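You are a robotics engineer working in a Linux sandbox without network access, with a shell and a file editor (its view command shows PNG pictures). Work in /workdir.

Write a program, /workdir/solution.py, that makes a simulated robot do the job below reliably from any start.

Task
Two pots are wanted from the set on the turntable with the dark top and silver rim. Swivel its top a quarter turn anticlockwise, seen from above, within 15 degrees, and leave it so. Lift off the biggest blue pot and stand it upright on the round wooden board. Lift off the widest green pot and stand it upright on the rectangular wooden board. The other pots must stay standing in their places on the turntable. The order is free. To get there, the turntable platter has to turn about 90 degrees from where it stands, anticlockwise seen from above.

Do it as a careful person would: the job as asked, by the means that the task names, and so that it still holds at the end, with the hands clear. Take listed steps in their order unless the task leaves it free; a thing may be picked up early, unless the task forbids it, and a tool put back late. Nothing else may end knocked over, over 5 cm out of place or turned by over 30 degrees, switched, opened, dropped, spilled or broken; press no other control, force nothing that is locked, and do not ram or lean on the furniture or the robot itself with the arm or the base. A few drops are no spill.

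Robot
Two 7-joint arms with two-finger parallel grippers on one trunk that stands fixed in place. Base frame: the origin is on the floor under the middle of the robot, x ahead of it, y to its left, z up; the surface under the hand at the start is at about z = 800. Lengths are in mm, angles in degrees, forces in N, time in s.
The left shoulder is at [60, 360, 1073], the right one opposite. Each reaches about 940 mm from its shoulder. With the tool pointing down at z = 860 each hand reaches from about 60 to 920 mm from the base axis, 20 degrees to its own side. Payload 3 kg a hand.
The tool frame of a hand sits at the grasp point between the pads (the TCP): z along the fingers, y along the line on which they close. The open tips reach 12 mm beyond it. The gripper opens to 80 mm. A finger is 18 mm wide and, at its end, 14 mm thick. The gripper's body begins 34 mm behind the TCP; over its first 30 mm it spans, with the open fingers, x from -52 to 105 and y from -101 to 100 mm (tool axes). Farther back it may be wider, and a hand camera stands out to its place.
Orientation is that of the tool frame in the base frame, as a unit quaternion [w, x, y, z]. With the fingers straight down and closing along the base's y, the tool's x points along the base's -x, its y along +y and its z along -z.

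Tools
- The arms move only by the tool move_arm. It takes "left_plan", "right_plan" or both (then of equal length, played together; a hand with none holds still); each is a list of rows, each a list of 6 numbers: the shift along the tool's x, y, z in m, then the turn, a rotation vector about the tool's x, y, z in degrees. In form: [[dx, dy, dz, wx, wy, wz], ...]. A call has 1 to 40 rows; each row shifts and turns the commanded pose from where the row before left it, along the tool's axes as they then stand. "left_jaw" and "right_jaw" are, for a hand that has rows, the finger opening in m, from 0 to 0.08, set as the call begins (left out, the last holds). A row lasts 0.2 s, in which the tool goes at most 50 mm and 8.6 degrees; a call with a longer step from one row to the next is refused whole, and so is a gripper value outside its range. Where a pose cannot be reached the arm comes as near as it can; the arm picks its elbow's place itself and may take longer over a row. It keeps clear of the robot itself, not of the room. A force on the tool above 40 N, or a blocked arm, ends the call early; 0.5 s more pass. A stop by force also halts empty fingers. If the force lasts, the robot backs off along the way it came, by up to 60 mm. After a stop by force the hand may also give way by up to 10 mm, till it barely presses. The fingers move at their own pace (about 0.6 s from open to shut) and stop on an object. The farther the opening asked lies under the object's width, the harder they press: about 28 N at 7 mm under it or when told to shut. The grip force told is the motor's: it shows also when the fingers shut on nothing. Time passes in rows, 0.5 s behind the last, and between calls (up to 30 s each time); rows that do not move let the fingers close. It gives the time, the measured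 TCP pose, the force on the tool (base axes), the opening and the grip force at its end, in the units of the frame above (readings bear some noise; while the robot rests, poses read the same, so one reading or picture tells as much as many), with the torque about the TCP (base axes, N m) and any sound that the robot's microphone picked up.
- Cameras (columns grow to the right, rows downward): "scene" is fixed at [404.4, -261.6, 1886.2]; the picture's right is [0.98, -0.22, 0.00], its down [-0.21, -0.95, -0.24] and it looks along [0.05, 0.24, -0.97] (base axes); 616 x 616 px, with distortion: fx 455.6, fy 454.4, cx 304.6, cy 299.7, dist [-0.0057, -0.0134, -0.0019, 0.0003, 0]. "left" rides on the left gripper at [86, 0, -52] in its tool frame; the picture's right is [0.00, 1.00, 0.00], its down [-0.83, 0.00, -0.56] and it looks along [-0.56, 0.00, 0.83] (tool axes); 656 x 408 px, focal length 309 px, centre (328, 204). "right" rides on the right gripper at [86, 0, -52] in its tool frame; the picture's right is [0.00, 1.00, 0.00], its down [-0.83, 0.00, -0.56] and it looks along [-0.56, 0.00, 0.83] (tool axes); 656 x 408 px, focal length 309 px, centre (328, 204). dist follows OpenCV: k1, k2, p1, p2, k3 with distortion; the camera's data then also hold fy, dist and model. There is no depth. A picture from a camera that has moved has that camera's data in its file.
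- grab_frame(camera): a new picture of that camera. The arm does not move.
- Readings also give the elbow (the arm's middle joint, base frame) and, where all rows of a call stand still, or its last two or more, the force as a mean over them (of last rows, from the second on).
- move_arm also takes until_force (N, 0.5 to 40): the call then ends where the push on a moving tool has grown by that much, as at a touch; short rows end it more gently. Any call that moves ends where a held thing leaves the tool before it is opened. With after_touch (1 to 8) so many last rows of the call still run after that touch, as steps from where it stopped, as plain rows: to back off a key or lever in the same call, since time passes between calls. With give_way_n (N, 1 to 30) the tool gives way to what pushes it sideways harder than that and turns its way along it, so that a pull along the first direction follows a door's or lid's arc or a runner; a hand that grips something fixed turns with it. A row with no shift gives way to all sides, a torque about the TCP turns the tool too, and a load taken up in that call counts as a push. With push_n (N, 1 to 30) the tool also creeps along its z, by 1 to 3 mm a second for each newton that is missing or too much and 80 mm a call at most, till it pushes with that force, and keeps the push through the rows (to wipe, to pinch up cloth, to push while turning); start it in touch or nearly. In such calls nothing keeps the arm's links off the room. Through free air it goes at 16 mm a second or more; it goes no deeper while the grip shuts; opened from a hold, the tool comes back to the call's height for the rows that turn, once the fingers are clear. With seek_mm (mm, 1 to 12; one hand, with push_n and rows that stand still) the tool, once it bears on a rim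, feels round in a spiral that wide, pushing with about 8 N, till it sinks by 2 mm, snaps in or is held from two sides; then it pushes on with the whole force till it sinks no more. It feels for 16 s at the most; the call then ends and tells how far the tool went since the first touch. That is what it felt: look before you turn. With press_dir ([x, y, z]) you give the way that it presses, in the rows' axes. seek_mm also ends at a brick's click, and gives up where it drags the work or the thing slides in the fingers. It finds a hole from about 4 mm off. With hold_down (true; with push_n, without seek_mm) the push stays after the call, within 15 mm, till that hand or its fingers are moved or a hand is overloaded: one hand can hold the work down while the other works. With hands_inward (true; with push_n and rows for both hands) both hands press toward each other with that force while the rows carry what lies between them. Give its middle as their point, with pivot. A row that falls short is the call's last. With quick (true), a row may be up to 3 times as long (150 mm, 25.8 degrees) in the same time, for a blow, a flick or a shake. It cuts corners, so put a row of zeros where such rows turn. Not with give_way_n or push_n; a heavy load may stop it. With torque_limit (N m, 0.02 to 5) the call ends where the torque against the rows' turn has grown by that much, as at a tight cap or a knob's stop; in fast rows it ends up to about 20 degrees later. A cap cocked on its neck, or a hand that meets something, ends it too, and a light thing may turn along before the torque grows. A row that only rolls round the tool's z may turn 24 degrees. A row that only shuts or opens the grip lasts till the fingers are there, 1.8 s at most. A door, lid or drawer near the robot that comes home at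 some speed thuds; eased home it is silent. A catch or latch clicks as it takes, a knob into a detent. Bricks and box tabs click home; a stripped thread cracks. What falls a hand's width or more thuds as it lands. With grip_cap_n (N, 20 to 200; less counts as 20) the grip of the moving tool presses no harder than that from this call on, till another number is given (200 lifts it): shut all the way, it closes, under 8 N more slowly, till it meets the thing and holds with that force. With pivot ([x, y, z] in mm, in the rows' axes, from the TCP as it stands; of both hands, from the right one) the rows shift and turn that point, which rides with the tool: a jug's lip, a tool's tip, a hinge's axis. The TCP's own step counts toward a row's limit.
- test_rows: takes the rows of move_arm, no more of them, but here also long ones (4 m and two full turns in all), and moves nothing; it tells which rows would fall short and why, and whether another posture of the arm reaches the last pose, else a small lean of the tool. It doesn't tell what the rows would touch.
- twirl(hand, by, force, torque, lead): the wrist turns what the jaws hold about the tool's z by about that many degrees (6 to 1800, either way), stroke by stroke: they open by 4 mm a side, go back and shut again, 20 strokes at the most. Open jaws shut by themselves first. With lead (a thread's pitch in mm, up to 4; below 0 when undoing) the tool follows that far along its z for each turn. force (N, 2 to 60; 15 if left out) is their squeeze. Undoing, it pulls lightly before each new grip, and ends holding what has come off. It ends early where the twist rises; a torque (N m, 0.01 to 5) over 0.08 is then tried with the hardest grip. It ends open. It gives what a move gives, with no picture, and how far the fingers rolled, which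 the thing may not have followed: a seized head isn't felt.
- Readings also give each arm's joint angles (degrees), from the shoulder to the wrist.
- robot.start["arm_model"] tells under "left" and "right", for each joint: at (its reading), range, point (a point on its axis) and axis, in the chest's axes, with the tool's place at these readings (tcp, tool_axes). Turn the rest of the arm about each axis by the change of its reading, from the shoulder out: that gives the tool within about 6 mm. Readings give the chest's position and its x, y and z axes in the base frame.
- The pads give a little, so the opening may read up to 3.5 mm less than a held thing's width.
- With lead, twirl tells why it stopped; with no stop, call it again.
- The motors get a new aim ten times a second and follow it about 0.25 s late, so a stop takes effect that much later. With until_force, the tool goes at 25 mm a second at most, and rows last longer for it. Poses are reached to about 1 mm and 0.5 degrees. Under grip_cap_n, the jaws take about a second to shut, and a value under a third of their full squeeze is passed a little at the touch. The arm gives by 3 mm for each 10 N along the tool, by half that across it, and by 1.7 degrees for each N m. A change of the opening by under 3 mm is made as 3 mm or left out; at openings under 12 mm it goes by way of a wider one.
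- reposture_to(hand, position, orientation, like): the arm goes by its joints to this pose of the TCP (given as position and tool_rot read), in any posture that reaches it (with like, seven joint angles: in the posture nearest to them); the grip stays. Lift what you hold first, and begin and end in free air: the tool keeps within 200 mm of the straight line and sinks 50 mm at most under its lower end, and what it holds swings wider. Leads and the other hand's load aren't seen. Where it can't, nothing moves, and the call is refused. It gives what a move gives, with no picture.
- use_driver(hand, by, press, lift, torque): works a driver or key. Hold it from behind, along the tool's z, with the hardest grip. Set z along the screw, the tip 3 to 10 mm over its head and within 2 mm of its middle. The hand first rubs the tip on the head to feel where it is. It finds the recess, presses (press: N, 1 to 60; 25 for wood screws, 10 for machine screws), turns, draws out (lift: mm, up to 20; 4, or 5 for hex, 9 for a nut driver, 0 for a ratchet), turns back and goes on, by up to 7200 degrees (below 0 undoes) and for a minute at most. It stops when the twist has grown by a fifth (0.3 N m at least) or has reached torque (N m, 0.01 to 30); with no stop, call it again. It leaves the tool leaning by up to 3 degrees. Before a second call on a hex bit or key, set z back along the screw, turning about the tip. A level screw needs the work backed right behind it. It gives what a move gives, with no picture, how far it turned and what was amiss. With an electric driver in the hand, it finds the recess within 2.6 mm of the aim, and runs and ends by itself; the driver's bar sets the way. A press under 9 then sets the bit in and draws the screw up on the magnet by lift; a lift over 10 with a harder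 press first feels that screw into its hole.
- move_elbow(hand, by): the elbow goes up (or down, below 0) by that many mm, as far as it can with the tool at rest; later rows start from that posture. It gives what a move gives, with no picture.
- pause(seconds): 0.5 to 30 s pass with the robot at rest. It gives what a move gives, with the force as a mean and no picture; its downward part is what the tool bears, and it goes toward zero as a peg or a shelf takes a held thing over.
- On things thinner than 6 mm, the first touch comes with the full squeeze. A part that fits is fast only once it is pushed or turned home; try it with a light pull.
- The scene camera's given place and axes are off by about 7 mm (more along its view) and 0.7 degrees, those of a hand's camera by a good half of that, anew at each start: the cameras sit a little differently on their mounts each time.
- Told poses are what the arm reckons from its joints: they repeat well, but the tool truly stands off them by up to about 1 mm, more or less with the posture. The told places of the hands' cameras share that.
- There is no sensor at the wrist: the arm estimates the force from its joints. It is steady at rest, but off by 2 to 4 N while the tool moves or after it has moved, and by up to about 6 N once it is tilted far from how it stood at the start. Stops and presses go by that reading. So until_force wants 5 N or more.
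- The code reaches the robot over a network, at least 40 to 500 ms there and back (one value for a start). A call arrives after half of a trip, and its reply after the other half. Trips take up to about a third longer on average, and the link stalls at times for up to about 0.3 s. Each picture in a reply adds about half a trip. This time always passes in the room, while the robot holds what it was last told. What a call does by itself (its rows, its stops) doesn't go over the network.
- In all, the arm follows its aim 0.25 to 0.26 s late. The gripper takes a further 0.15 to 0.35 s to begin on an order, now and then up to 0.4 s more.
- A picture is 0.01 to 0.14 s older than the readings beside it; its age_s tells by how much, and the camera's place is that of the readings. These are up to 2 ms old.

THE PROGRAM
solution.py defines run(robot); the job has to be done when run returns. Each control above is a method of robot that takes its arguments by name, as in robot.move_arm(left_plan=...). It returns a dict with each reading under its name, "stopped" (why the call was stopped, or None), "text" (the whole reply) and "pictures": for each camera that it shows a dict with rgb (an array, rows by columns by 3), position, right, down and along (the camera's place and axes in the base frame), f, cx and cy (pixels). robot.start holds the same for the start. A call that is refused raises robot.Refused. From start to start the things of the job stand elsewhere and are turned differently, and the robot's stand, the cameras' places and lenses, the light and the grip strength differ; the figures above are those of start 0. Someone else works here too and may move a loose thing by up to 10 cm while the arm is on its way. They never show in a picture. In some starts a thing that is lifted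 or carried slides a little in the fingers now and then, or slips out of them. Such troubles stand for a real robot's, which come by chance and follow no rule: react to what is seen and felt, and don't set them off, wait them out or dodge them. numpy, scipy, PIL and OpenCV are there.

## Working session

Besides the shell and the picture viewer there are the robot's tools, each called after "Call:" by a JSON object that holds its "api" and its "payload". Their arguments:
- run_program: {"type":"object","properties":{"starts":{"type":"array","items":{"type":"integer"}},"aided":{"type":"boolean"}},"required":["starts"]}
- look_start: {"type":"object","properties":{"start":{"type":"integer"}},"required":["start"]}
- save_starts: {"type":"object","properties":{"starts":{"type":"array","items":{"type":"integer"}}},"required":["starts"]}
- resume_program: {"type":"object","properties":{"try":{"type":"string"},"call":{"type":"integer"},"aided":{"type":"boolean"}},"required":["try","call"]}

Start 0 reads:
clock: 0.0
left_position: [457.3, 251.5, 1139.3]
left_tool_rot: [0.0, 0.0, 1.0, 0.0]
left_wrist_force: [0.0, 0.0, 0.0]
left_ft_torque: [0.0, 0.0, 0.0]
left_grip_width: 80.0
left_finger_force: 0.1
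left_joint angles: [9.4, -26.4, 5.1, 135.2, 2.4, 71.1, 13.2]
left_elbow: [-7.2, 363.9, 1393.0]
right_position: [565.6, -200.2, 1166.6]
right_tool_rot: [0.0, 0.0, 1.0, 0.0]
right_wrist_force: [0.0, 0.0, 0.0]
right_ft_torque: [0.0, 0.0, 0.0]
right_grip_width: 80.0
right_finger_force: 0.1
right_joint angles: [12.2, -5.8, 5.1, 111.2, 0.5, 74.6, 17.1]
right_elbow: [106.8, -341.9, 1396.0]
chest position: [0.1, -0.1, 1073.0]
chest axes: [[1.0, 0.0, 0.0], [0.0, 1.0, 0.0], [0.0, 0.0, 1.0]]
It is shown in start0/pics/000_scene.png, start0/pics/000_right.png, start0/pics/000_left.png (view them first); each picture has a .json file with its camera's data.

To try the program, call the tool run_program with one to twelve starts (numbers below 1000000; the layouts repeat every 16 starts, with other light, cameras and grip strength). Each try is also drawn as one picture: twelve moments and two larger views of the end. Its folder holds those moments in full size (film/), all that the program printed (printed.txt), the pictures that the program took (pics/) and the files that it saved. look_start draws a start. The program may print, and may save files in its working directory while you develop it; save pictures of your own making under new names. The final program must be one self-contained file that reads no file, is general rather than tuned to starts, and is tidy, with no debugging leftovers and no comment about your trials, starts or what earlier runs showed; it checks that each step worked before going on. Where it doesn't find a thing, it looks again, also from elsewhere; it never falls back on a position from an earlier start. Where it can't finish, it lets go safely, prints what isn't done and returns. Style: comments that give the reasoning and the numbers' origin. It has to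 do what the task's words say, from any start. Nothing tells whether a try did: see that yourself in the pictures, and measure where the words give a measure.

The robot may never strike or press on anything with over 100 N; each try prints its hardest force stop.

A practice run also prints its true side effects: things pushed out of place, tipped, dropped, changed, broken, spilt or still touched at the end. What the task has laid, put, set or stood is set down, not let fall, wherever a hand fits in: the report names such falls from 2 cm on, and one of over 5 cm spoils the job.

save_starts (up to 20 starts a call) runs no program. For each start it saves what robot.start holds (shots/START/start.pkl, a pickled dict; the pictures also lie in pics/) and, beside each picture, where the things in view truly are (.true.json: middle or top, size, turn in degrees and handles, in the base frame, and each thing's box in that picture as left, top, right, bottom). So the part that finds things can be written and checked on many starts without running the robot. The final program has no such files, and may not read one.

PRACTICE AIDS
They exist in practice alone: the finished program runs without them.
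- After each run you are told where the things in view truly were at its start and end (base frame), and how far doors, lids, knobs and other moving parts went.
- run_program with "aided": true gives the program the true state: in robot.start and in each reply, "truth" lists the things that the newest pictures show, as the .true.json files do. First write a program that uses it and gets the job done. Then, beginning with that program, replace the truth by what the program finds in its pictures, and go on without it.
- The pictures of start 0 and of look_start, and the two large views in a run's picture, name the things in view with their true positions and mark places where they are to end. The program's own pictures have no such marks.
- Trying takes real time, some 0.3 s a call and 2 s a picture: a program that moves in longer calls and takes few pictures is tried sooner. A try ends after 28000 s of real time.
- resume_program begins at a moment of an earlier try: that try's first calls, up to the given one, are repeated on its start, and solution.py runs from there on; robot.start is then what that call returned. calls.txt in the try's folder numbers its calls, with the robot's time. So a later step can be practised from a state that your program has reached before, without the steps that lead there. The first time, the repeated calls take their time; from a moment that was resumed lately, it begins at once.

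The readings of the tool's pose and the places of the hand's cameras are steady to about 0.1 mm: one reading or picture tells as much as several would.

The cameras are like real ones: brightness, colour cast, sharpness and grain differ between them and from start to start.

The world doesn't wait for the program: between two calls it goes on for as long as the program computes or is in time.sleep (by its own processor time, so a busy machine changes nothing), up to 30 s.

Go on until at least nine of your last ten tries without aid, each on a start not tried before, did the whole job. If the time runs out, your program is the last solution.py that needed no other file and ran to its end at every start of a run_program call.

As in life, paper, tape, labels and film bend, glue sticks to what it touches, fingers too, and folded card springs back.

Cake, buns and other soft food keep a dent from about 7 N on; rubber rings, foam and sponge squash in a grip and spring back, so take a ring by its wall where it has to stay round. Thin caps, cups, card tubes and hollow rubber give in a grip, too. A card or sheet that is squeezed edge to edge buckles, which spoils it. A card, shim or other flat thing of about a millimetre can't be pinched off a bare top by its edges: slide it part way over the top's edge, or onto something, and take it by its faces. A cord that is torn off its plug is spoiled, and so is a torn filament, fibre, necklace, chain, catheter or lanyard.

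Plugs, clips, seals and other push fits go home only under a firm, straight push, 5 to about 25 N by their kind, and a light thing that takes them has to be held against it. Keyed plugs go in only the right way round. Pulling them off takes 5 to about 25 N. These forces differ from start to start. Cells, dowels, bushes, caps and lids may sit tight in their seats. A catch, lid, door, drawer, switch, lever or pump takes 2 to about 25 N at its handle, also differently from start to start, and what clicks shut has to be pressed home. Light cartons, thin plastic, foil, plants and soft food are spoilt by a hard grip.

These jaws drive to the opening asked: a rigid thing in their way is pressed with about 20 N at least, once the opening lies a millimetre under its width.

```bash
cd /workdir; ls -laR . | head -50; cat start0/pics/*.json; nproc; python3 -V; python3 -c "import cv2, scipy, numpy; print(cv2.__version__, scipy.__version__, numpy.__version__)"; pip list 2>/dev/null
```

```text
.:
total 16
drwxr-xr-x  4 agent agent 4096 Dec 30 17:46 .
drwxr-xr-x 22 root  root  4096 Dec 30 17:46 ..
drwxr-xr-x  2 agent agent 4096 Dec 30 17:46 pics
drwxr-xr-x  3 agent agent 4096 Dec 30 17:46 start0

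./pics:
total 8
drwxr-xr-x 2 agent agent 4096 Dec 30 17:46 .
drwxr-xr-x 4 agent agent 4096 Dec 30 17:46 ..

./start0:
total 12
drwxr-xr-x 3 agent agent 4096 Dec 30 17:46 .
drwxr-xr-x 4 agent agent 4096 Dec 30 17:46 ..
drwxr-xr-x 2 agent agent 4096 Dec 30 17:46 pics

./start0/pics:
total 1268
drwxr-xr-x 2 agent agent   4096 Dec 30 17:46 .
drwxr-xr-x 3 agent agent   4096 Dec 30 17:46 ..
-rw-r--r-- 1 agent agent    193 Jan  1  1970 000_left.json
-rw-r--r-- 1 agent agent 401440 Jan  1  1970 000_left.png
-rw-r--r-- 1 agent agent    193 Jan  1  1970 000_right.json
-rw-r--r-- 1 agent agent 329365 Jan  1  1970 000_right.png
-rw-r--r-- 1 agent agent    276 Jan  1  1970 000_scene.json
-rw-r--r-- 1 agent agent 537415 Jan  1  1970 000_scene.png
{"position": [371.6, 252.0, 1192.0], "right": [-0.0004, 1.0, 0.0003], "down": [0.8274, 0.0001, 0.5616], "along": [0.5616, 0.0004, -0.8274], "f": 308.9, "cx": 328.0, "cy": 204.0, "age_s": 0.037}{"position": [478.2, -199.8, 1218.4], "right": [-0.0008, 1.0, 0.0003], "down": [0.8271, 0.0006, 0.5621], "along": [0.5621, 0.0008, -0.8271], "f": 308.9, "cx": 328.0, "cy": 204.0, "age_s": 0.02}{"position": [404.4, -261.6, 1886.2], "right": [0.9754, -0.2206, 0.0], "down": [-0.214, -0.9463, -0.2424], "along": [0.0535, 0.2365, -0.9702], "f": 455.6, "cx": 304.6, "cy": 299.7, "fy": 454.4, "dist": [-0.0057, -0.0134, -0.0019, 0.0003, 0], "model": "radial", "age_s": 0.023}2
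Python 3.13.15
4.12.0 1.16.1 2.3.5
```

View /workdir/start0/pics/000_scene.png

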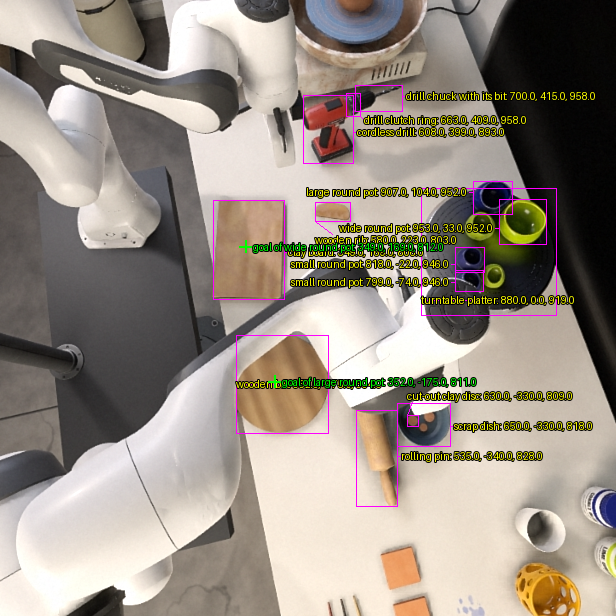

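View /workdir/start0/pics/000_right.png

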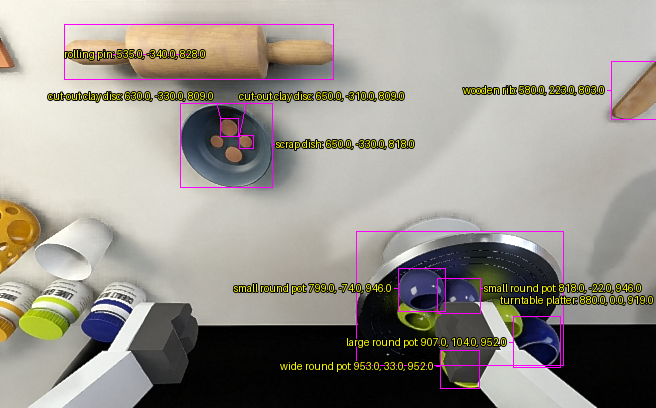

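View /workdir/start0/pics/000_left.png

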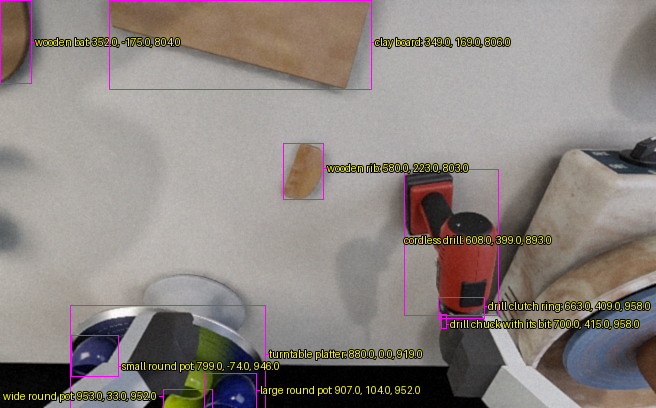

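Call:
{"api": "save_starts", "payload": {"starts": [0,1,2,3,4,5,6,7,8,9,10,11,12,13,14,15]}}

```text
shots/0: start.pkl, pics/000_scene.true.json, pics/000_right.true.json, pics/000_left.true.json
shots/1: start.pkl, pics/000_scene.true.json, pics/000_right.true.json, pics/000_left.true.json
shots/2: start.pkl, pics/000_scene.true.json, pics/000_right.true.json, pics/000_left.true.json
shots/3: start.pkl, pics/000_scene.true.json, pics/000_right.true.json, pics/000_left.true.json
shots/4: start.pkl, pics/000_scene.true.json, pics/000_right.true.json, pics/000_left.true.json
shots/5: start.pkl, pics/000_scene.true.json, pics/000_right.true.json, pics/000_left.true.json
shots/6: start.pkl, pics/000_scene.true.json, pics/000_right.true.json, pics/000_left.true.json
shots/7: start.pkl, pics/000_scene.true.json, pics/000_right.true.json, pics/000_left.true.json
shots/8: start.pkl, pics/000_scene.true.json, pics/000_right.true.json, pics/000_left.true.json
shots/9: start.pkl, pics/000_scene.true.json, pics/000_right.true.json, pics/000_left.true.json
shots/10: start.pkl, pics/000_scene.true.json, pics/000_right.true.json, pics/000_left.true.json
shots/11: start.pkl, pics/000_scene.true.json, pics/000_right.true.json, pics/000_left.true.json
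shots/12: start.pkl, pics/000_scene.true.json, pics/000_right.true.json, pics/000_left.true.json
shots/13: start.pkl, pics/000_scene.true.json, pics/000_right.true.json, pics/000_left.true.json
shots/14: start.pkl, pics/000_scene.true.json, pics/000_right.true.json, pics/000_left.true.json
shots/15: start.pkl, pics/000_scene.true.json, pics/000_right.true.json, pics/000_left.true.json
```

```bash
cd /workdir; ls shots/0 shots/0/pics; cat shots/0/pics/000_scene.true.json; echo; python3 -c "
import pickle
s=pickle.load(open('shots/0/start.pkl','rb'))
for k,v in s.items():
    if k=='pictures':
        for c,p in v.items(): print(c,{a:(b if a!='rgb' else b.shape) for a,b in p.items()})
    else: print(k,v)
"
python3 -c "
import pickle,numpy as np
from PIL import Image
for g in range(4):
    ims=[pickle.load(open(f'shots/{i}/start.pkl','rb'))['pictures']['scene']['rgb'] for i in range(4*g,4*g+4)]
    print([i.shape for i in ims])
    Image.fromarray(np.vstack([np.hstack(ims[:2]),np.hstack(ims[2:])])).save(f'/tmp/m{g}.png')
"
```

```text
shots/0:
pics
start.pkl

shots/0/pics:
000_left.json
000_left.png
000_left.true.json
000_right.json
000_right.png
000_right.true.json
000_scene.json
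000_scene.png
000_scene.true.json
{"time_s": 0.0, "things": [{"name": "turntable platter", "centre": [880.0, 0.0, 919.0], "handles": [[731.0, 0.0, 919.0]], "moves": "turns", "axis": [0.0, 0.0, 1.0], "pivot": [880.0, 0.0, 925.0], "now": -0.0, "shut_open": [0.0, 90.0], "box": [421, 188, 556, 315]}, {"name": "large round pot", "centre": [907.0, 104.0, 952.0], "size": [74.0, 78.0, 54.0], "yaw": -98.0, "tilt": 0, "foot_top_z": [925.0, 979.0], "box": [473, 181, 512, 214]}, {"name": "wooden bat", "centre": [352.0, -175.0, 804.0], "size": [230.0, 230.0, 8.0], "yaw": 102.0, "tilt": 0, "foot_top_z": [800.0, 808.0], "box": [236, 335, 328, 433]}, {"name": "wide round pot", "centre": [953.0, 33.0, 952.0], "size": [99.0, 95.0, 54.0], "yaw": -98.0, "tilt": 0, "foot_top_z": [925.0, 979.0], "box": [499, 199, 546, 244]}, {"name": "clay board", "top": [349.0, 169.0, 812.0], "size": [240.0, 150.0], "yaw": -106.0}, {"name": "drill clutch ring", "centre": [663.0, 409.0, 958.0], "moves": "turns", "axis": [-0.98, -0.17, 0.0], "pivot": [664.0, 409.0, 958.0], "now": 320.4, "shut_open": [0.0, 320.0], "box": [346, 93, 360, 116]}, {"name": "cordless drill", "centre": [608.0, 399.0, 893.0], "size": [126.0, 62.0, 186.0], "yaw": 10.0, "tilt": 0, "foot_top_z": [800.0, 985.0], "box": [303, 95, 353, 163]}, {"name": "drill chuck with its bit", "centre": [700.0, 415.0, 958.0], "moves": "turns", "axis": [0.98, 0.17, 0.0], "pivot": [674.0, 410.0, 958.0], "now": 0.0, "shut_open": [0.0, 90.0], "box": [355, 85, 402, 111]}, {"name": "small round pot", "centre": [799.0, -74.0, 946.0], "size": [56.0, 54.0, 42.0], "yaw": -98.0, "tilt": 0, "foot_top_z": [925.0, 967.0], "box": [455, 270, 483, 291]}, {"name": "wooden rib", "centre": [580.0, 223.0, 803.0], "size": [88.0, 44.0, 7.0], "yaw": -20.0, "tilt": 0, "foot_top_z":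 [800.0, 807.0], "box": [315, 202, 350, 221]}, {"name": "clay board", "centre": [349.0, 169.0, 806.0], "size": [260.0, 170.0, 12.0], "yaw": -104.0, "tilt": 0, "foot_top_z": [800.0, 812.0], "box": [213, 200, 284, 299]}, {"name": "rolling pin", "centre": [535.0, -340.0, 828.0], "size": [300.0, 55.0, 55.0], "yaw": -90.0, "tilt": 0, "foot_top_z": [800.0, 855.0], "handles": [[535.0, -230.0, 828.0], [535.0, -450.0, 827.0]], "box": [356, 410, 397, 506]}, {"name": "small round pot", "centre": [818.0, -22.0, 946.0], "size": [55.0, 55.0, 42.0], "yaw": -98.0, "tilt": 0, "foot_top_z": [925.0, 966.0], "box": [455, 247, 484, 272]}, {"name": "cut-out clay disc", "centre": [650.0, -310.0, 809.0], "size": [18.0, 18.0, 5.0], "yaw": -90.0, "tilt": 0, "foot_top_z": [807.0, 812.0]}, {"name": "cut-out clay disc", "centre": [630.0, -330.0, 809.0], "size": [24.0, 24.0, 5.0], "yaw": -90.0, "tilt": 0, "foot_top_z": [807.0, 812.0], "box": [407, 415, 418, 426]}, {"name": "scrap dish", "centre": [650.0, -330.0, 818.0], "size": [120.0, 117.0, 36.0], "yaw": -90.0, "tilt": 0, "foot_top_z": [800.0, 836.0], "box": [397, 403, 450, 446]}]}
stopped None
text clock: 0.0
left_position: [457.3, 251.5, 1139.3]
left_tool_rot: [0.0, 0.0, 1.0, 0.0]
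left_wrist_force: [0.0, 0.0, 0.0]
left_ft_torque: [0.0, 0.0, 0.0]
left_grip_width: 80.0
left_finger_force: 0.1
left_joint angles: [9.4, -26.4, 5.1, 135.2, 2.4, 71.1, 13.2]
left_elbow: [-7.2, 363.9, 1393.0]
right_position: [565.6, -200.2, 1166.6]
right_tool_rot: [0.0, 0.0, 1.0, 0.0]
right_wrist_force: [0.0, 0.0, 0.0]
right_ft_torque: [0.0, 0.0, 0.0]
right_grip_width: 80.0
right_finger_force: 0.1
right_joint angles: [12.2, -5.8, 5.1, 111.2, 0.5, 74.6, 17.1]
right_elbow: [106.8, -341.9, 1396.0]
chest position: [0.1, -0.1, 1073.0]
chest axes: [[1.0, 0.0, 0.0], [0.0, 1.0, 0.0], [0.0, 0.0, 1.0]]
clock 0.0
left_position [457.3, 251.5, 1139.3]
left_tool_rot [0.0, 0.0, 1.0, 0.0]
left_wrist_force [0.0, 0.0, 0.0]
left_ft_torque [0.0, 0.0, 0.0]
left_grip_width 80.0
left_finger_force 0.1
left_joint angles [9.4, -26.4, 5.1, 135.2, 2.4, 71.1, 13.2]
left_elbow [-7.2, 363.9, 1393.0]
right_position [565.6, -200.2, 1166.6]
right_tool_rot [0.0, 0.0, 1.0, 0.0]
right_wrist_force [0.0, 0.0, 0.0]
right_ft_torque [0.0, 0.0, 0.0]
right_grip_width 80.0
right_finger_force 0.1
right_joint angles [12.2, -5.8, 5.1, 111.2, 0.5, 74.6, 17.1]
right_elbow [106.8, -341.9, 1396.0]
chest position [0.1, -0.1, 1073.0]
chest axes [[1.0, 0.0, 0.0], [0.0, 1.0, 0.0], [0.0, 0.0, 1.0]]
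scene {'position': array([ 404.4, -261.6, 1886.2]), 'right': array([ 0.9754, -0.2206,  0.    ]), 'down': array([-0.214 , -0.9463, -0.2424]), 'along': array([ 0.0535,  0.2365, -0.9702]), 'f': 455.6, 'cx': 304.6, 'cy': 299.7, 'fy': 454.4, 'dist': array([-0.0057, -0.0134, -0.0019,  0.0003,  0.    ]), 'model': 'radial', 'age_s': 0.023, 'rgb': (616, 616, 3)}
right {'position': array([ 478.2, -199.8, 1218.4]), 'right': array([-8.e-04,  1.e+00,  3.e-04]), 'down': array([8.271e-01, 6.000e-04, 5.621e-01]), 'along': array([ 5.621e-01,  8.000e-04, -8.271e-01]), 'f': 308.9, 'cx': 328.0, 'cy': 204.0, 'age_s': 0.02, 'rgb': (408, 656, 3)}
left {'position': array([ 371.6,  252. , 1192. ]), 'right': array([-4.e-04,  1.e+00,  3.e-04]), 'down': array([8.274e-01, 1.000e-04, 5.616e-01]), 'along': array([ 5.616e-01,  4.000e-04, -8.274e-01]), 'f': 308.9, 'cx': 328.0, 'cy': 204.0, 'age_s': 0.037, 'rgb': (408, 656, 3)}
arm_model {'left': {'at': [9.36, -26.42, 5.1, 135.2, 2.38, 71.14, 13.16], 'range': [[-164.0, 164.0], [-99.0, 99.0], [-164.0, 164.0], [6.0, 174.0], [-164.0, 164.0], [-33.0, 179.0], [-209.0, 119.0]], 'point': [[60.0, 360.0, 0.0], [60.0, 360.0, 0.0], [-78.7, 382.9, 283.0], [-7.3, 363.7, 319.6], [371.7, 271.5, 273.4], [371.7, 271.5, 273.4], [457.4, 251.5, 166.4]], 'axis': [[0.0, 0.0, -1.0], [0.1627, 0.9867, 0.0], [0.439, -0.0724, -0.8956], [0.2407, 0.9698, 0.0396], [-0.9214, 0.2155, 0.3233], [0.2278, 0.9737, 0.0003], [0.0, -0.0003, 1.0]], 'slides': [False, False, False, False, False, False, False], 'tcp': [457.4, 251.5, 66.4], 'tool_axes': [[-1.0, 0.0001, 0.0], [0.0001, 1.0, 0.0003], [0.0, 0.0003, -1.0]]}, 'right': {'at': [12.19, -5.83, 5.12, 111.16, 0.54, 74.61, 17.12], 'range': [[-164.0, 164.0], [-99.0, 99.0], [-164.0, 164.0], [6.0, 174.0], [-164.0, 164.0], [-33.0, 179.0], [-209.0,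 119.0]], 'point': [[60.0, -360.0, 0.0], [60.0, -360.0, 0.0], [28.6, -366.8, 314.4], [107.0, -342.3, 322.7], [481.5, -226.0, 300.6], [481.5, -226.0, 300.6], [565.6, -200.1, 193.6]], 'axis': [[0.0, 0.0, 1.0], [-0.2112, 0.9775, 0.0], [-0.0992, -0.0214, 0.9948], [-0.297, 0.9548, -0.0091], [0.9215, 0.2841, -0.2648], [-0.2947, 0.9556, 0.0], [0.0006, 0.0002, -1.0]], 'slides': [False, False, False, False, False, False, False], 'tcp': [565.7, -200.1, 93.6], 'tool_axes': [[-1.0, -0.0003, -0.0006], [-0.0003, 1.0, 0.0002], [0.0006, 0.0002, -1.0]]}}
[(616, 616, 3), (616, 616, 3), (616, 616, 3), (616, 616, 3)]
[(616, 616, 3), (616, 616, 3), (616, 616, 3), (616, 616, 3)]
[(616, 616, 3), (616, 616, 3), (616, 616, 3), (616, 616, 3)]
[(616, 616, 3), (616, 616, 3), (616, 616, 3), (616, 616, 3)]
```

View /tmp/m0.png

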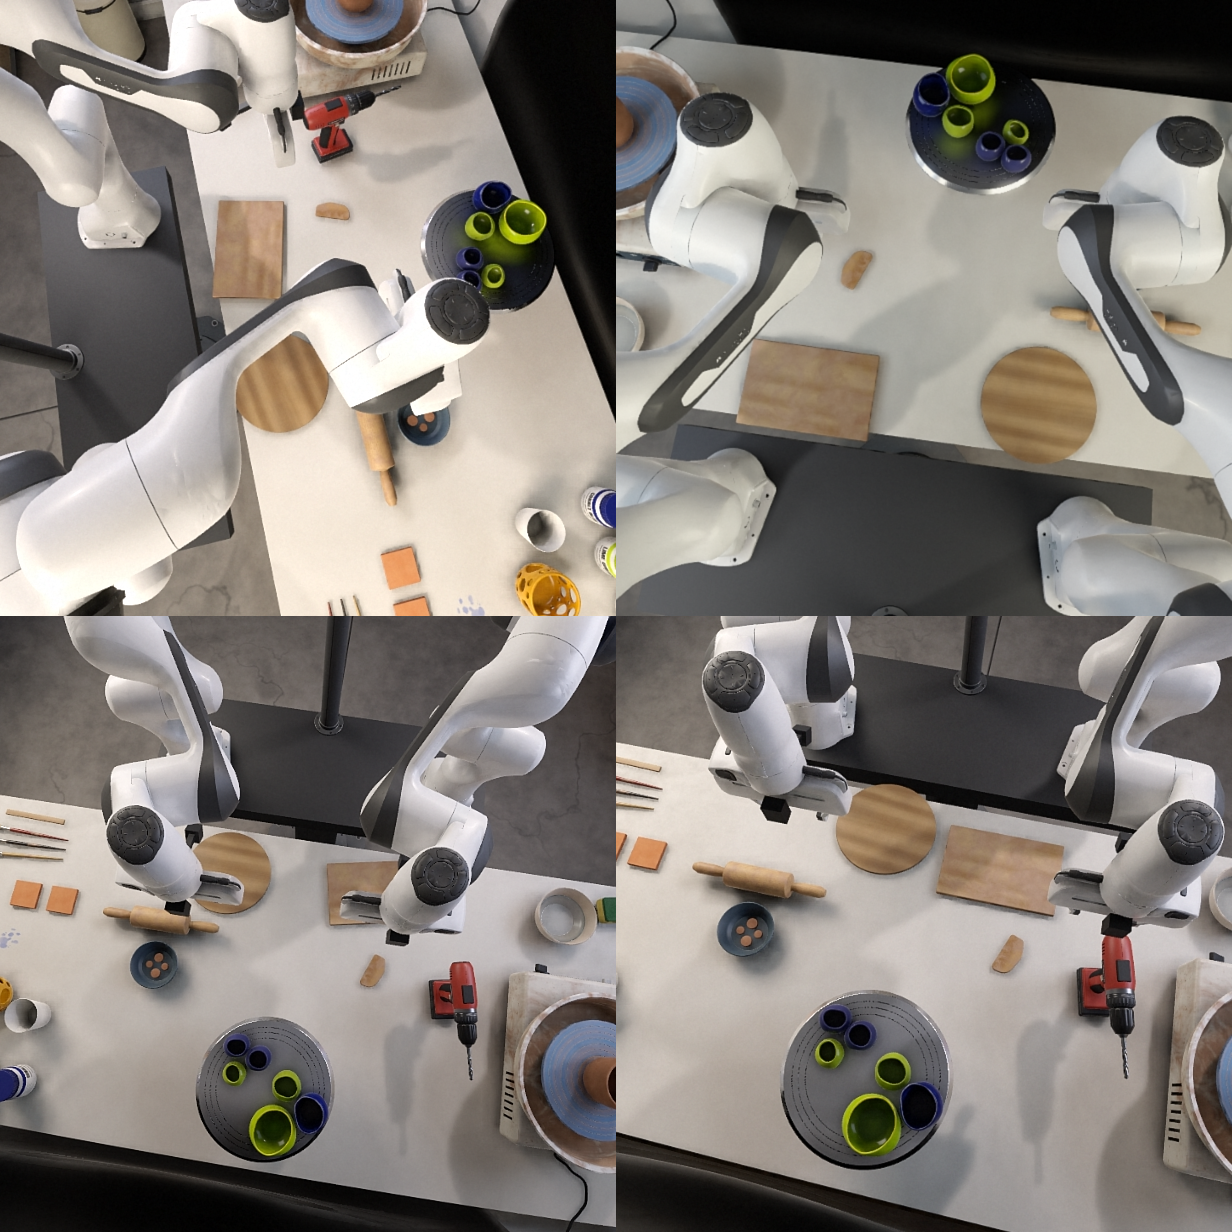

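View /tmp/m1.png

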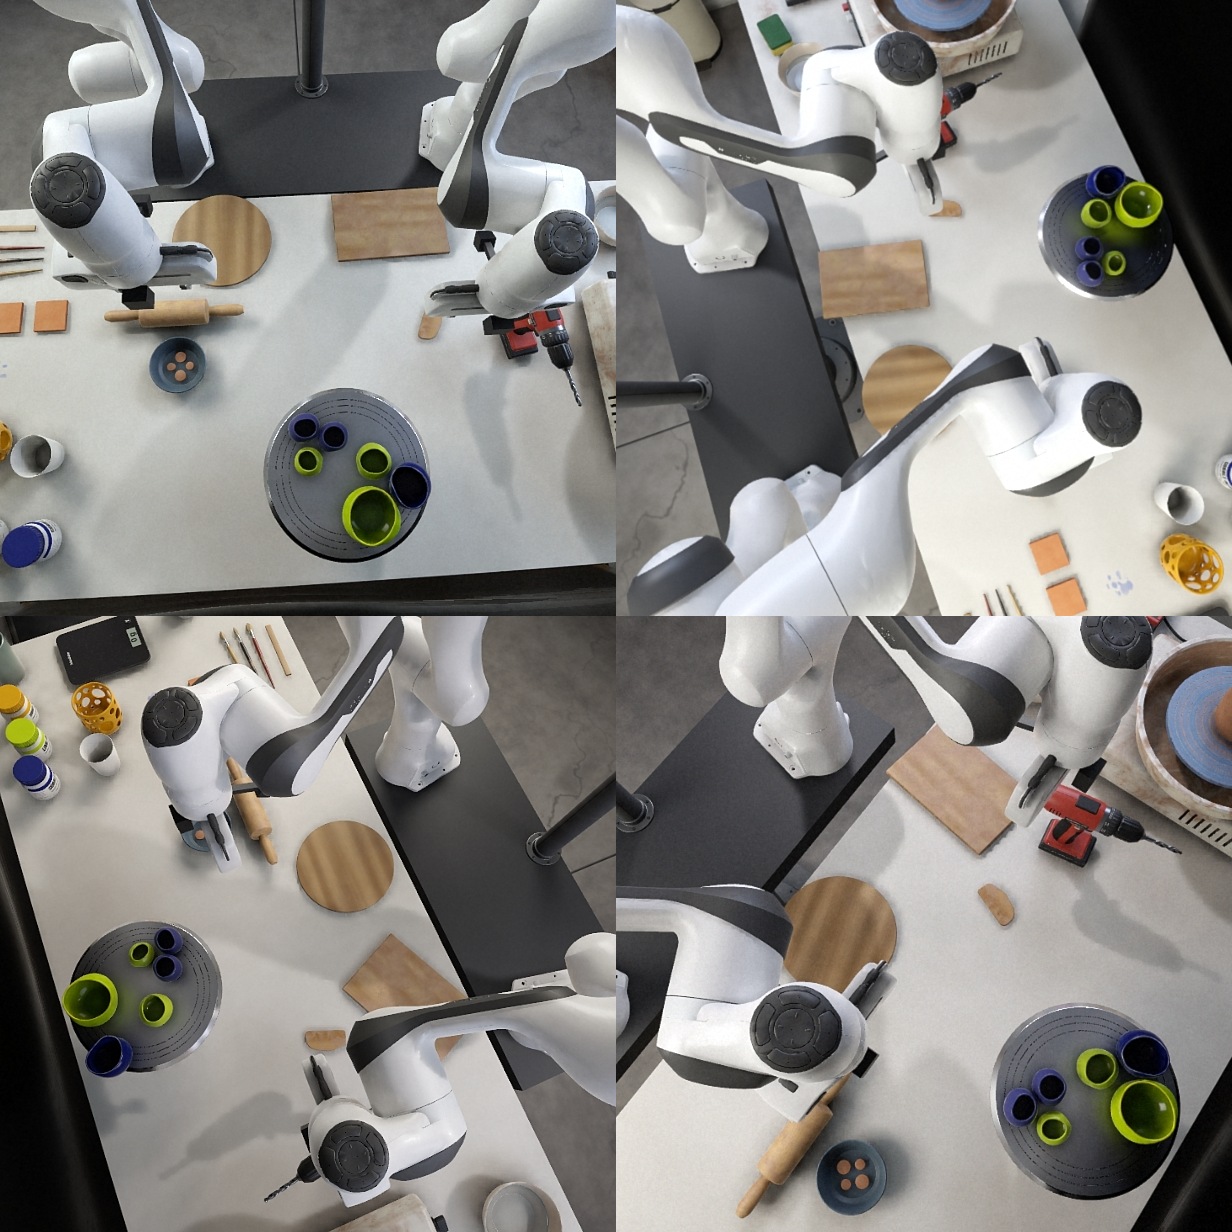

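View /tmp/m2.png

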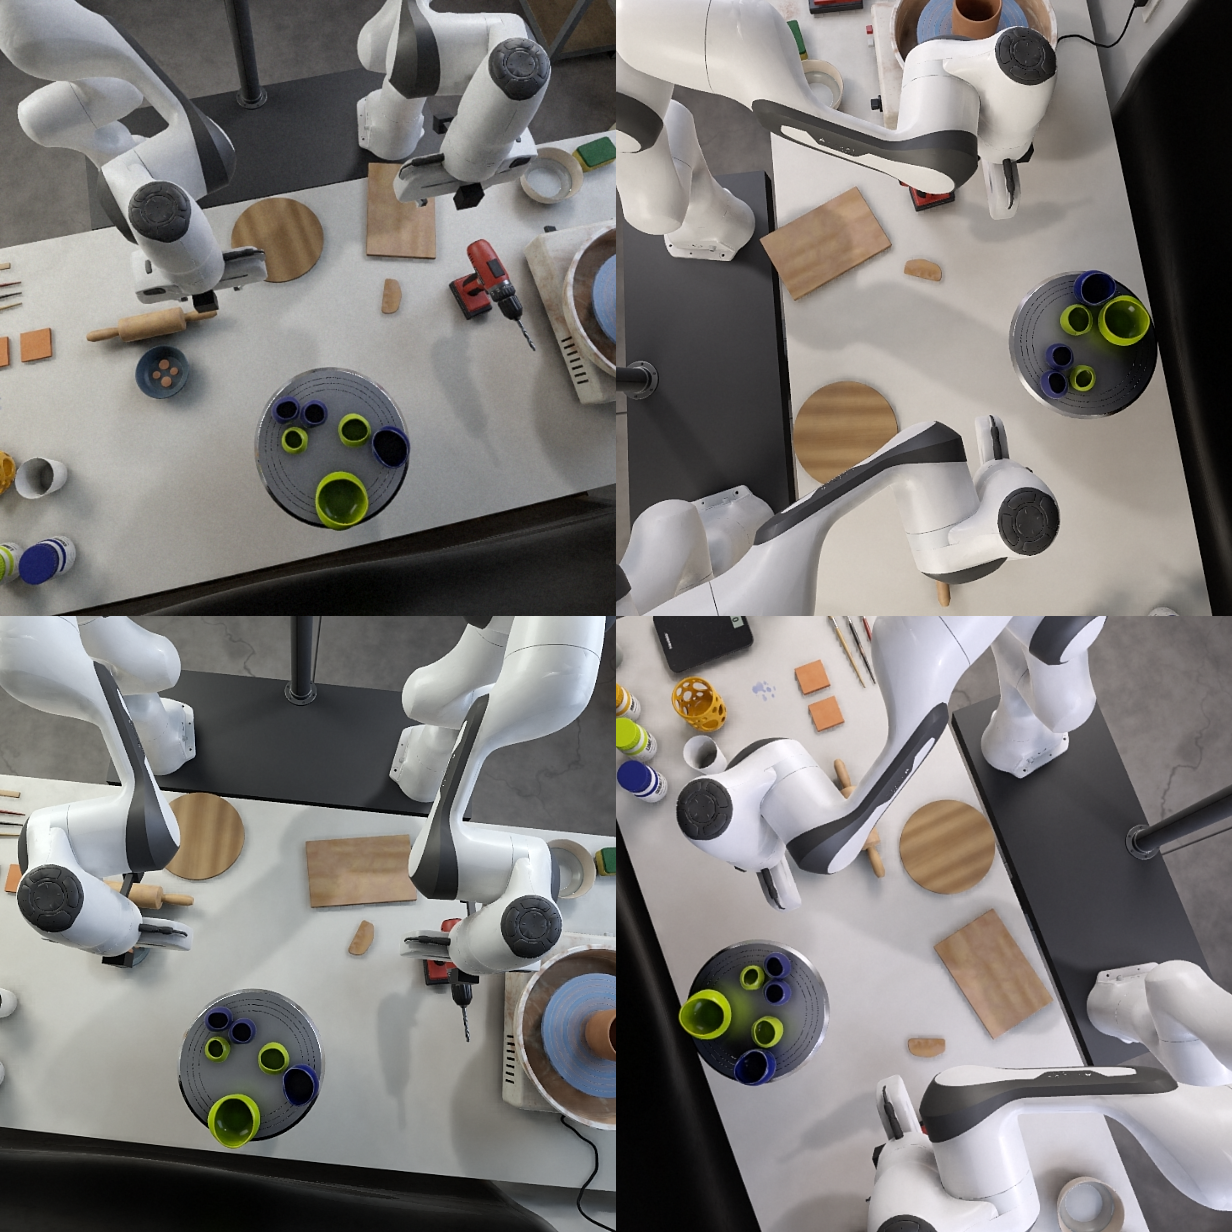

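View /tmp/m3.png

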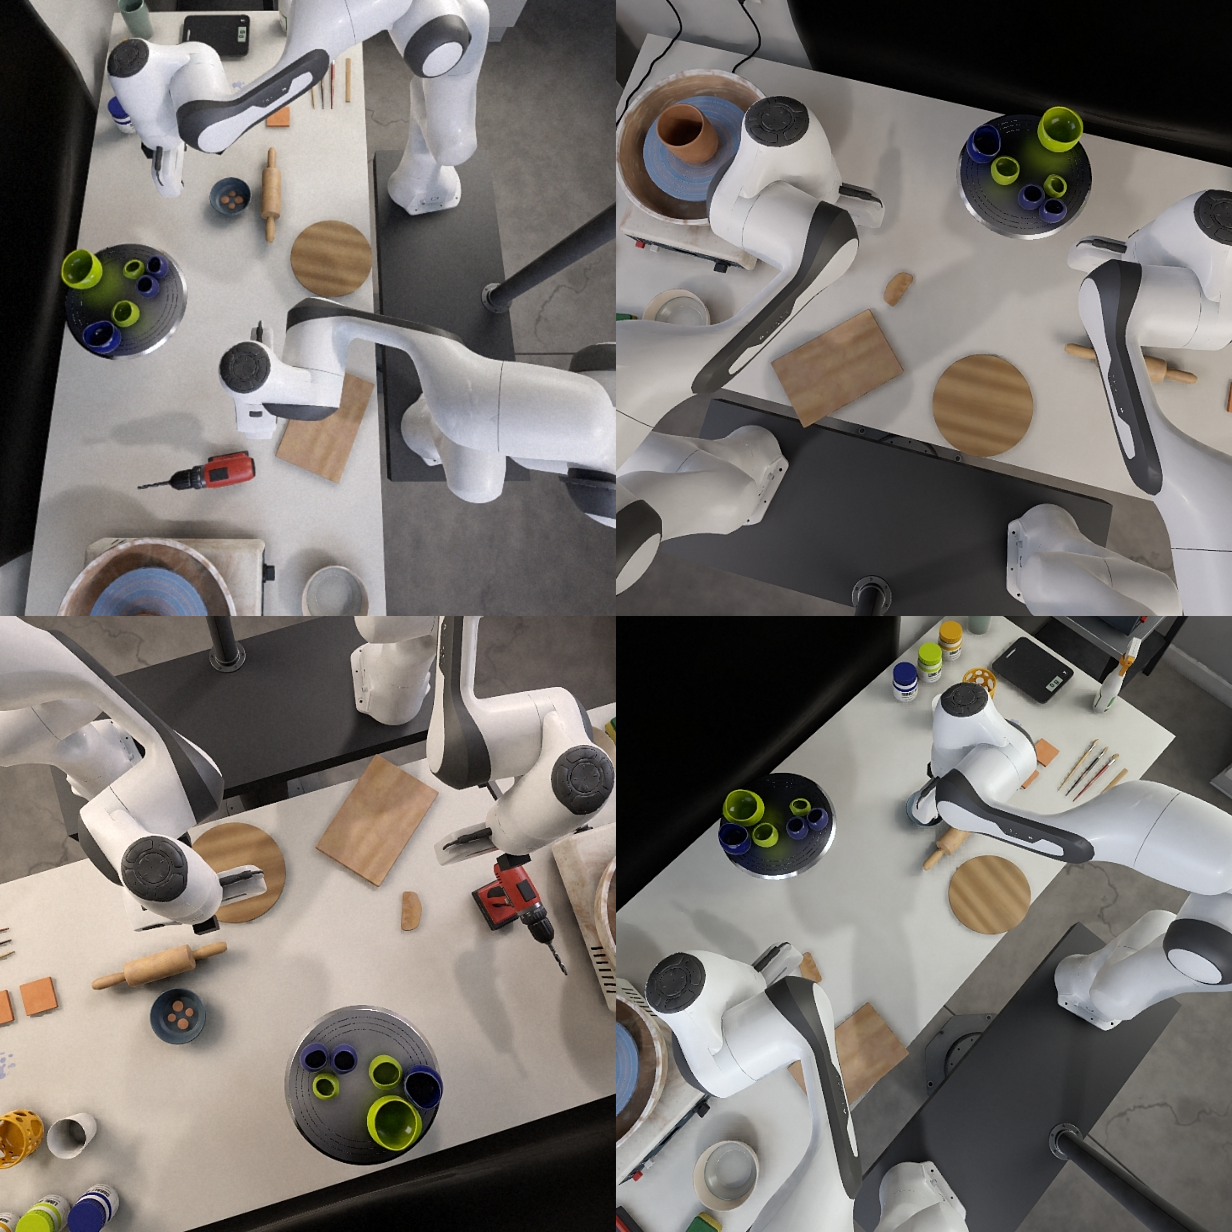

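```bash
cd /workdir; python3 -c "
import json,pickle
for i in range(16):
    s=pickle.load(open(f'shots/{i}/start.pkl','rb'))
    print('==',i,s['left_position'],s['right_position'],s['chest position'],s['pictures']['scene']['position'],s['pictures']['scene']['f'],s['pictures']['left']['f'])
    seen=set()
    for c in ['scene','left','right']:
        for t in json.load(open(f'shots/{i}/pics/000_{c}.true.json'))['things']:
            if 'pot' in t['name'] or 'platter' in t['name'] or 'bat' in t['name'] or ('board' in t['name'] and 'centre' in t):
                k=(t['name'],tuple(t['centre']))
                if k in seen: continue
                seen.add(k)
                print('  ',t['name'],t['centre'],t.get('size',t.get('handles')),t.get('yaw',''))
"
```

```text
== 0 [457.3, 251.5, 1139.3] [565.6, -200.2, 1166.6] [0.1, -0.1, 1073.0] [ 404.4 -261.6 1886.2] 455.6 308.9
   turntable platter [880.0, 0.0, 919.0] [[731.0, 0.0, 919.0]] 
   large round pot [907.0, 104.0, 952.0] [74.0, 78.0, 54.0] -98.0
   wooden bat [352.0, -175.0, 804.0] [230.0, 230.0, 8.0] 102.0
   wide round pot [953.0, 33.0, 952.0] [99.0, 95.0, 54.0] -98.0
   small round pot [799.0, -74.0, 946.0] [56.0, 54.0, 42.0] -98.0
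   clay board [349.0, 169.0, 806.0] [260.0, 170.0, 12.0] -104.0
   small round pot [818.0, -22.0, 946.0] [55.0, 55.0, 42.0] -98.0
== 1 [481.1, 228.0, 1152.1] [544.3, -246.0, 1114.1] [-0.0, 0.1, 1073.2] [ 206.9   -9.8 1915.6] 544.9 308.9
   turntable platter [830.0, -50.0, 919.0] [[681.0, -50.0, 919.0]] 
   large round pot [857.0, 54.0, 952.0] [74.0, 78.0, 54.0] -98.0
   wooden bat [299.0, -235.0, 804.0] [230.0, 230.0, 8.0] 90.0
   wide round pot [903.0, -17.0, 952.0] [99.0, 95.0, 54.0] -98.0
   small round pot [749.0, -124.0, 946.0] [56.0, 54.0, 42.0] -98.0
   small round pot [768.0, -73.0, 946.0] [55.0, 55.0, 42.0] -98.0
   slant-mouthed pot [808.0, -119.0, 943.0] [50.0, 50.0, 36.0] -98.0
== 2 [517.4, 193.3, 1145.1] [525.0, -178.1, 1151.4] [0.0, -0.1, 1073.0] [ 693.1   51.8 1928.5] 435.7 308.9
   turntable platter [880.0, 0.0, 919.0] [[731.0, 0.0, 919.0]] 
   large round pot [907.0, 104.0, 952.0] [74.0, 78.0, 54.0] -98.0
   wooden bat [375.0, -199.0, 804.0] [230.0, 230.0, 8.0] 91.0
   wide round pot [953.0, 33.0, 952.0] [99.0, 95.0, 54.0] -98.0
   small round pot [799.0, -74.0, 946.0] [56.0, 54.0, 42.0] -98.0
   clay board [368.0, 203.0, 806.0] [260.0, 170.0, 12.0] -79.0
== 3 [558.9, 328.6, 1086.3] [501.0, -194.4, 1127.3] [0.0, -0.1, 1073.0] [ 878.2  110.2 1872.5] 518.6 308.9
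   turntable platter [880.0, 0.0, 919.0] [[731.0, 0.0, 919.0]] 
   large round pot [907.0, 104.0, 952.0] [74.0, 78.0, 54.0] -98.0
   wooden bat [343.0, -104.0, 804.0] [230.0, 230.0, 8.0] 86.0
   wide round pot [953.0, 33.0, 952.0] [99.0, 95.0, 54.0] -98.0
   clay board [390.0, 170.0, 806.0] [260.0, 170.0, 12.0] -90.0
   small round pot [799.0, -74.0, 946.0] [56.0, 54.0, 42.0] -98.0
== 4 [585.6, 220.5, 1101.9] [540.9, -285.1, 1185.7] [0.0, 0.0, 1072.9] [ 793.   -79.1 1884.6] 504.5 308.9
   turntable platter [830.0, 0.0, 919.0] [[681.0, 0.0, 919.0]] 
   large round pot [857.0, 104.0, 952.0] [74.0, 78.0, 54.0] -98.0
   wooden bat [307.0, -239.0, 804.0] [230.0, 230.0, 8.0] 1.0
   wide round pot [903.0, 33.0, 952.0] [99.0, 95.0, 54.0] -98.0
   small round pot [814.0, 46.0, 946.0] [62.0, 63.0, 41.0] -98.0
   small round pot [768.0, -22.0, 946.0] [55.0, 55.0, 42.0] -98.0
   small round pot [749.0, -74.0, 946.0] [56.0, 54.0, 42.0] -98.0
== 5 [489.8, 175.8, 1168.1] [563.7, -267.8, 1128.7] [-0.2, -0.2, 1072.9] [ 388.6 -173.8 1899.9] 458.8 308.9
   turntable platter [880.0, 0.0, 919.0] [[731.0, 0.0, 919.0]] 
   large round pot [907.0, 104.0, 952.0] [74.0, 78.0, 54.0] -98.0
   wooden bat [347.0, -184.0, 804.0] [230.0, 230.0, 8.0] 170.0
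   wide round pot [953.0, 33.0, 952.0] [99.0, 95.0, 54.0] -98.0
   small round pot [799.0, -74.0, 946.0] [56.0, 54.0, 42.0] -98.0
== 6 [575.9, 335.5, 1090.9] [581.9, -162.5, 1165.0] [-0.1, 0.1, 1072.8] [ 586.6  214.5 1921.2] 504.6 308.9
   turntable platter [830.0, 0.0, 919.0] [[682.0, 0.0, 919.0]] 
   large round pot [917.0, 97.0, 952.0] [74.0, 78.0, 54.0] -88.0
   wooden bat [330.0, -130.0, 804.0] [230.0, 230.0, 8.0] -90.0
   wide round pot [920.0, -16.0, 952.0] [99.0, 95.0, 54.0] 84.0
   small round pot [749.0, -74.0, 946.0] [56.0, 54.0, 42.0] -98.0
   small round pot [768.0, -22.0, 946.0] [55.0, 55.0, 42.0] -98.0
   slant-mouthed pot [808.0, -69.0, 943.0] [50.0, 50.0, 36.0] -98.0
   small round pot [814.0, 46.0, 946.0] [62.0, 63.0, 41.0] -98.0
== 7 [557.3, 348.7, 1166.2] [538.0, -96.3, 1140.5] [-0.0, -0.1, 1073.0] [ 630.7  -60.7 1901.8] 583.7 308.9
   turntable platter [880.0, 50.0, 919.0] [[731.0, 50.0, 919.0]] 
   large round pot [907.0, 154.0, 952.0] [74.0, 78.0, 54.0] -98.0
   wooden bat [364.0, 41.0, 804.0] [230.0, 230.0, 8.0] 109.0
   wide round pot [953.0, 83.0, 952.0] [99.0, 95.0, 54.0] -98.0
   small round pot [799.0, -24.0, 946.0] [56.0, 54.0, 42.0] -98.0
   small round pot [818.0, 28.0, 946.0] [55.0, 55.0, 42.0] -98.0
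   slant-mouthed pot [858.0, -19.0, 943.0] [50.0, 50.0, 36.0] -98.0
== 8 [479.0, 268.5, 1181.2] [542.9, -154.8, 1132.9] [-0.0, -0.2, 1073.2] [ 822.4  -48.1 1872.7] 476.5 308.9
   turntable platter [830.0, 0.0, 919.0] [[681.0, 0.0, 919.0]] 
   large round pot [857.0, 104.0, 952.0] [74.0, 78.0, 54.0] -98.0
   wooden bat [324.0, -16.0, 804.0] [230.0, 230.0, 8.0] 11.0
   wide round pot [929.0, -7.0, 952.0] [99.0, 95.0, 54.0] 172.0
   small round pot [749.0, -74.0, 946.0] [56.0, 54.0, 42.0] -98.0
   small round pot [768.0, -22.0, 946.0] [55.0, 55.0, 42.0] -98.0
   slant-mouthed pot [808.0, -69.0, 943.0] [50.0, 50.0, 36.0] -98.0
== 9 [639.9, 233.1, 1180.7] [582.7, -255.7, 1092.9] [-0.1, -0.0, 1072.9] [ 471.4 -101.1 1950.1] 505.0 308.9
   turntable platter [830.0, -50.0, 919.0] [[681.0, -50.0, 919.0]] 
   large round pot [857.0, 54.0, 952.0] [74.0, 78.0, 54.0] -98.0
   wooden bat [314.0, -177.0, 804.0] [230.0, 230.0, 8.0] 176.0
   wide round pot [903.0, -17.0, 952.0] [99.0, 95.0, 54.0] -98.0
   small round pot [749.0, -124.0, 946.0] [56.0, 54.0, 42.0] -98.0
   small round pot [768.0, -72.0, 946.0] [55.0, 55.0, 42.0] -98.0
   slant-mouthed pot [808.0, -119.0, 943.0] [50.0, 50.0, 36.0] -98.0
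== 10 [595.3, 336.8, 1140.3] [626.3, -187.6, 1173.8] [-0.0, 0.0, 1073.0] [ 715.1   81.8 1944.8] 484.5 308.9
   turntable platter [830.0, 0.0, 919.0] [[682.0, 0.0, 919.0]] 
   large round pot [857.0, 104.0, 952.0] [74.0, 78.0, 54.0] -98.0
   wooden bat [312.0, -208.0, 804.0] [230.0, 230.0, 8.0] -177.0
   wide round pot [936.0, -16.0, 952.0] [99.0, 95.0, 54.0] 117.0
   small round pot [749.0, -74.0, 946.0] [56.0, 54.0, 42.0] -98.0
   small round pot [768.0, -23.0, 946.0] [55.0, 55.0, 42.0] -98.0
   slant-mouthed pot [808.0, -69.0, 943.0] [50.0, 50.0, 36.0] -98.0
   small round pot [814.0, 46.0, 946.0] [62.0, 63.0, 41.0] -98.0
== 11 [569.0, 304.6, 1194.5] [628.9, -184.2, 1128.7] [0.1, 0.3, 1072.8] [ 456.7   45.3 1934. ] 470.4 308.9
   turntable platter [830.0, 50.0, 919.0] [[682.0, 50.0, 919.0]] 
   large round pot [857.0, 154.0, 952.0] [74.0, 78.0, 54.0] -98.0
   wooden bat [312.0, -156.0, 804.0] [230.0, 230.0, 8.0] -172.0
   wide round pot [916.0, 20.0, 952.0] [99.0, 95.0, 54.0] 86.0
   small round pot [749.0, -24.0, 946.0] [56.0, 54.0, 42.0] -98.0
   slant-mouthed pot [808.0, -19.0, 943.0] [50.0, 50.0, 36.0] -98.0
   small round pot [768.0, 27.0, 946.0] [55.0, 55.0, 42.0] -98.0
== 12 [463.8, 273.6, 1090.8] [648.7, -179.6, 1145.7] [-0.2, 0.0, 1072.8] [ 379.7  345.7 1938.7] 435.1 308.9
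   turntable platter [830.0, 50.0, 919.0] [[682.0, 50.0, 919.0]] 
   large round pot [857.0, 154.0, 952.0] [74.0, 78.0, 54.0] -98.0
   wooden bat [313.0, -102.0, 804.0] [230.0, 230.0, 8.0] -9.0
   wide round pot [931.0, -13.0, 952.0] [99.0, 95.0, 54.0] -2.0
   small round pot [749.0, -24.0, 946.0] [56.0, 54.0, 42.0] -98.0
   slant-mouthed pot [808.0, -19.0, 943.0] [50.0, 50.0, 36.0] -98.0
   small round pot [768.0, 27.0, 946.0] [55.0, 55.0, 42.0] -98.0
   clay board [334.0, 338.0, 806.0] [260.0, 170.0, 12.0] 68.0
== 13 [548.9, 229.1, 1180.0] [564.8, -264.7, 1170.9] [0.1, -0.0, 1073.1] [ 304.2    8.8 1946.1] 489.9 308.9
   turntable platter [830.0, -100.0, 919.0] [[681.0, -100.0, 919.0]] 
   large round pot [857.0, 4.0, 952.0] [74.0, 78.0, 54.0] -98.0
   wooden bat [313.0, -138.0, 804.0] [230.0, 230.0, 8.0] 93.0
   wide round pot [934.0, -150.0, 952.0] [99.0, 95.0, 54.0] 168.0
   small round pot [749.0, -174.0, 946.0] [56.0, 54.0, 42.0] -98.0
   small round pot [768.0, -123.0, 946.0] [55.0, 55.0, 42.0] -98.0
   slant-mouthed pot [808.0, -169.0, 943.0] [50.0, 50.0, 36.0] -98.0
== 14 [529.9, 297.7, 1136.6] [488.3, -161.9, 1128.3] [0.0, -0.1, 1073.0] [ 633.5  -40.9 1932.3] 511.8 308.9
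   turntable platter [880.0, 0.0, 919.0] [[731.0, 0.0, 919.0]] 
   large round pot [907.0, 104.0, 952.0] [74.0, 78.0, 54.0] -98.0
   wooden bat [380.0, -130.0, 804.0] [230.0, 230.0, 8.0] -90.0
   wide round pot [953.0, 33.0, 952.0] [99.0, 95.0, 54.0] -98.0
   small round pot [799.0, -74.0, 946.0] [56.0, 54.0, 42.0] -98.0
   clay board [359.0, 213.0, 806.0] [260.0, 170.0, 12.0] -50.0
== 15 [553.1, 178.3, 1183.2] [580.4, -358.3, 1133.8] [-0.0, -0.1, 1072.8] [ 322.5   26.5 1954.9] 426.5 308.9
   turntable platter [930.0, -100.0, 919.0] [[781.0, -100.0, 919.0]] 
   large round pot [957.0, 4.0, 952.0] [74.0, 78.0, 54.0] -98.0
   wooden bat [405.0, -362.0, 804.0] [230.0, 230.0, 8.0] -7.0
   wide round pot [1003.0, -67.0, 952.0] [99.0, 95.0, 54.0] -98.0
   small round pot [849.0, -174.0, 946.0] [56.0, 54.0, 42.0] -98.0
```

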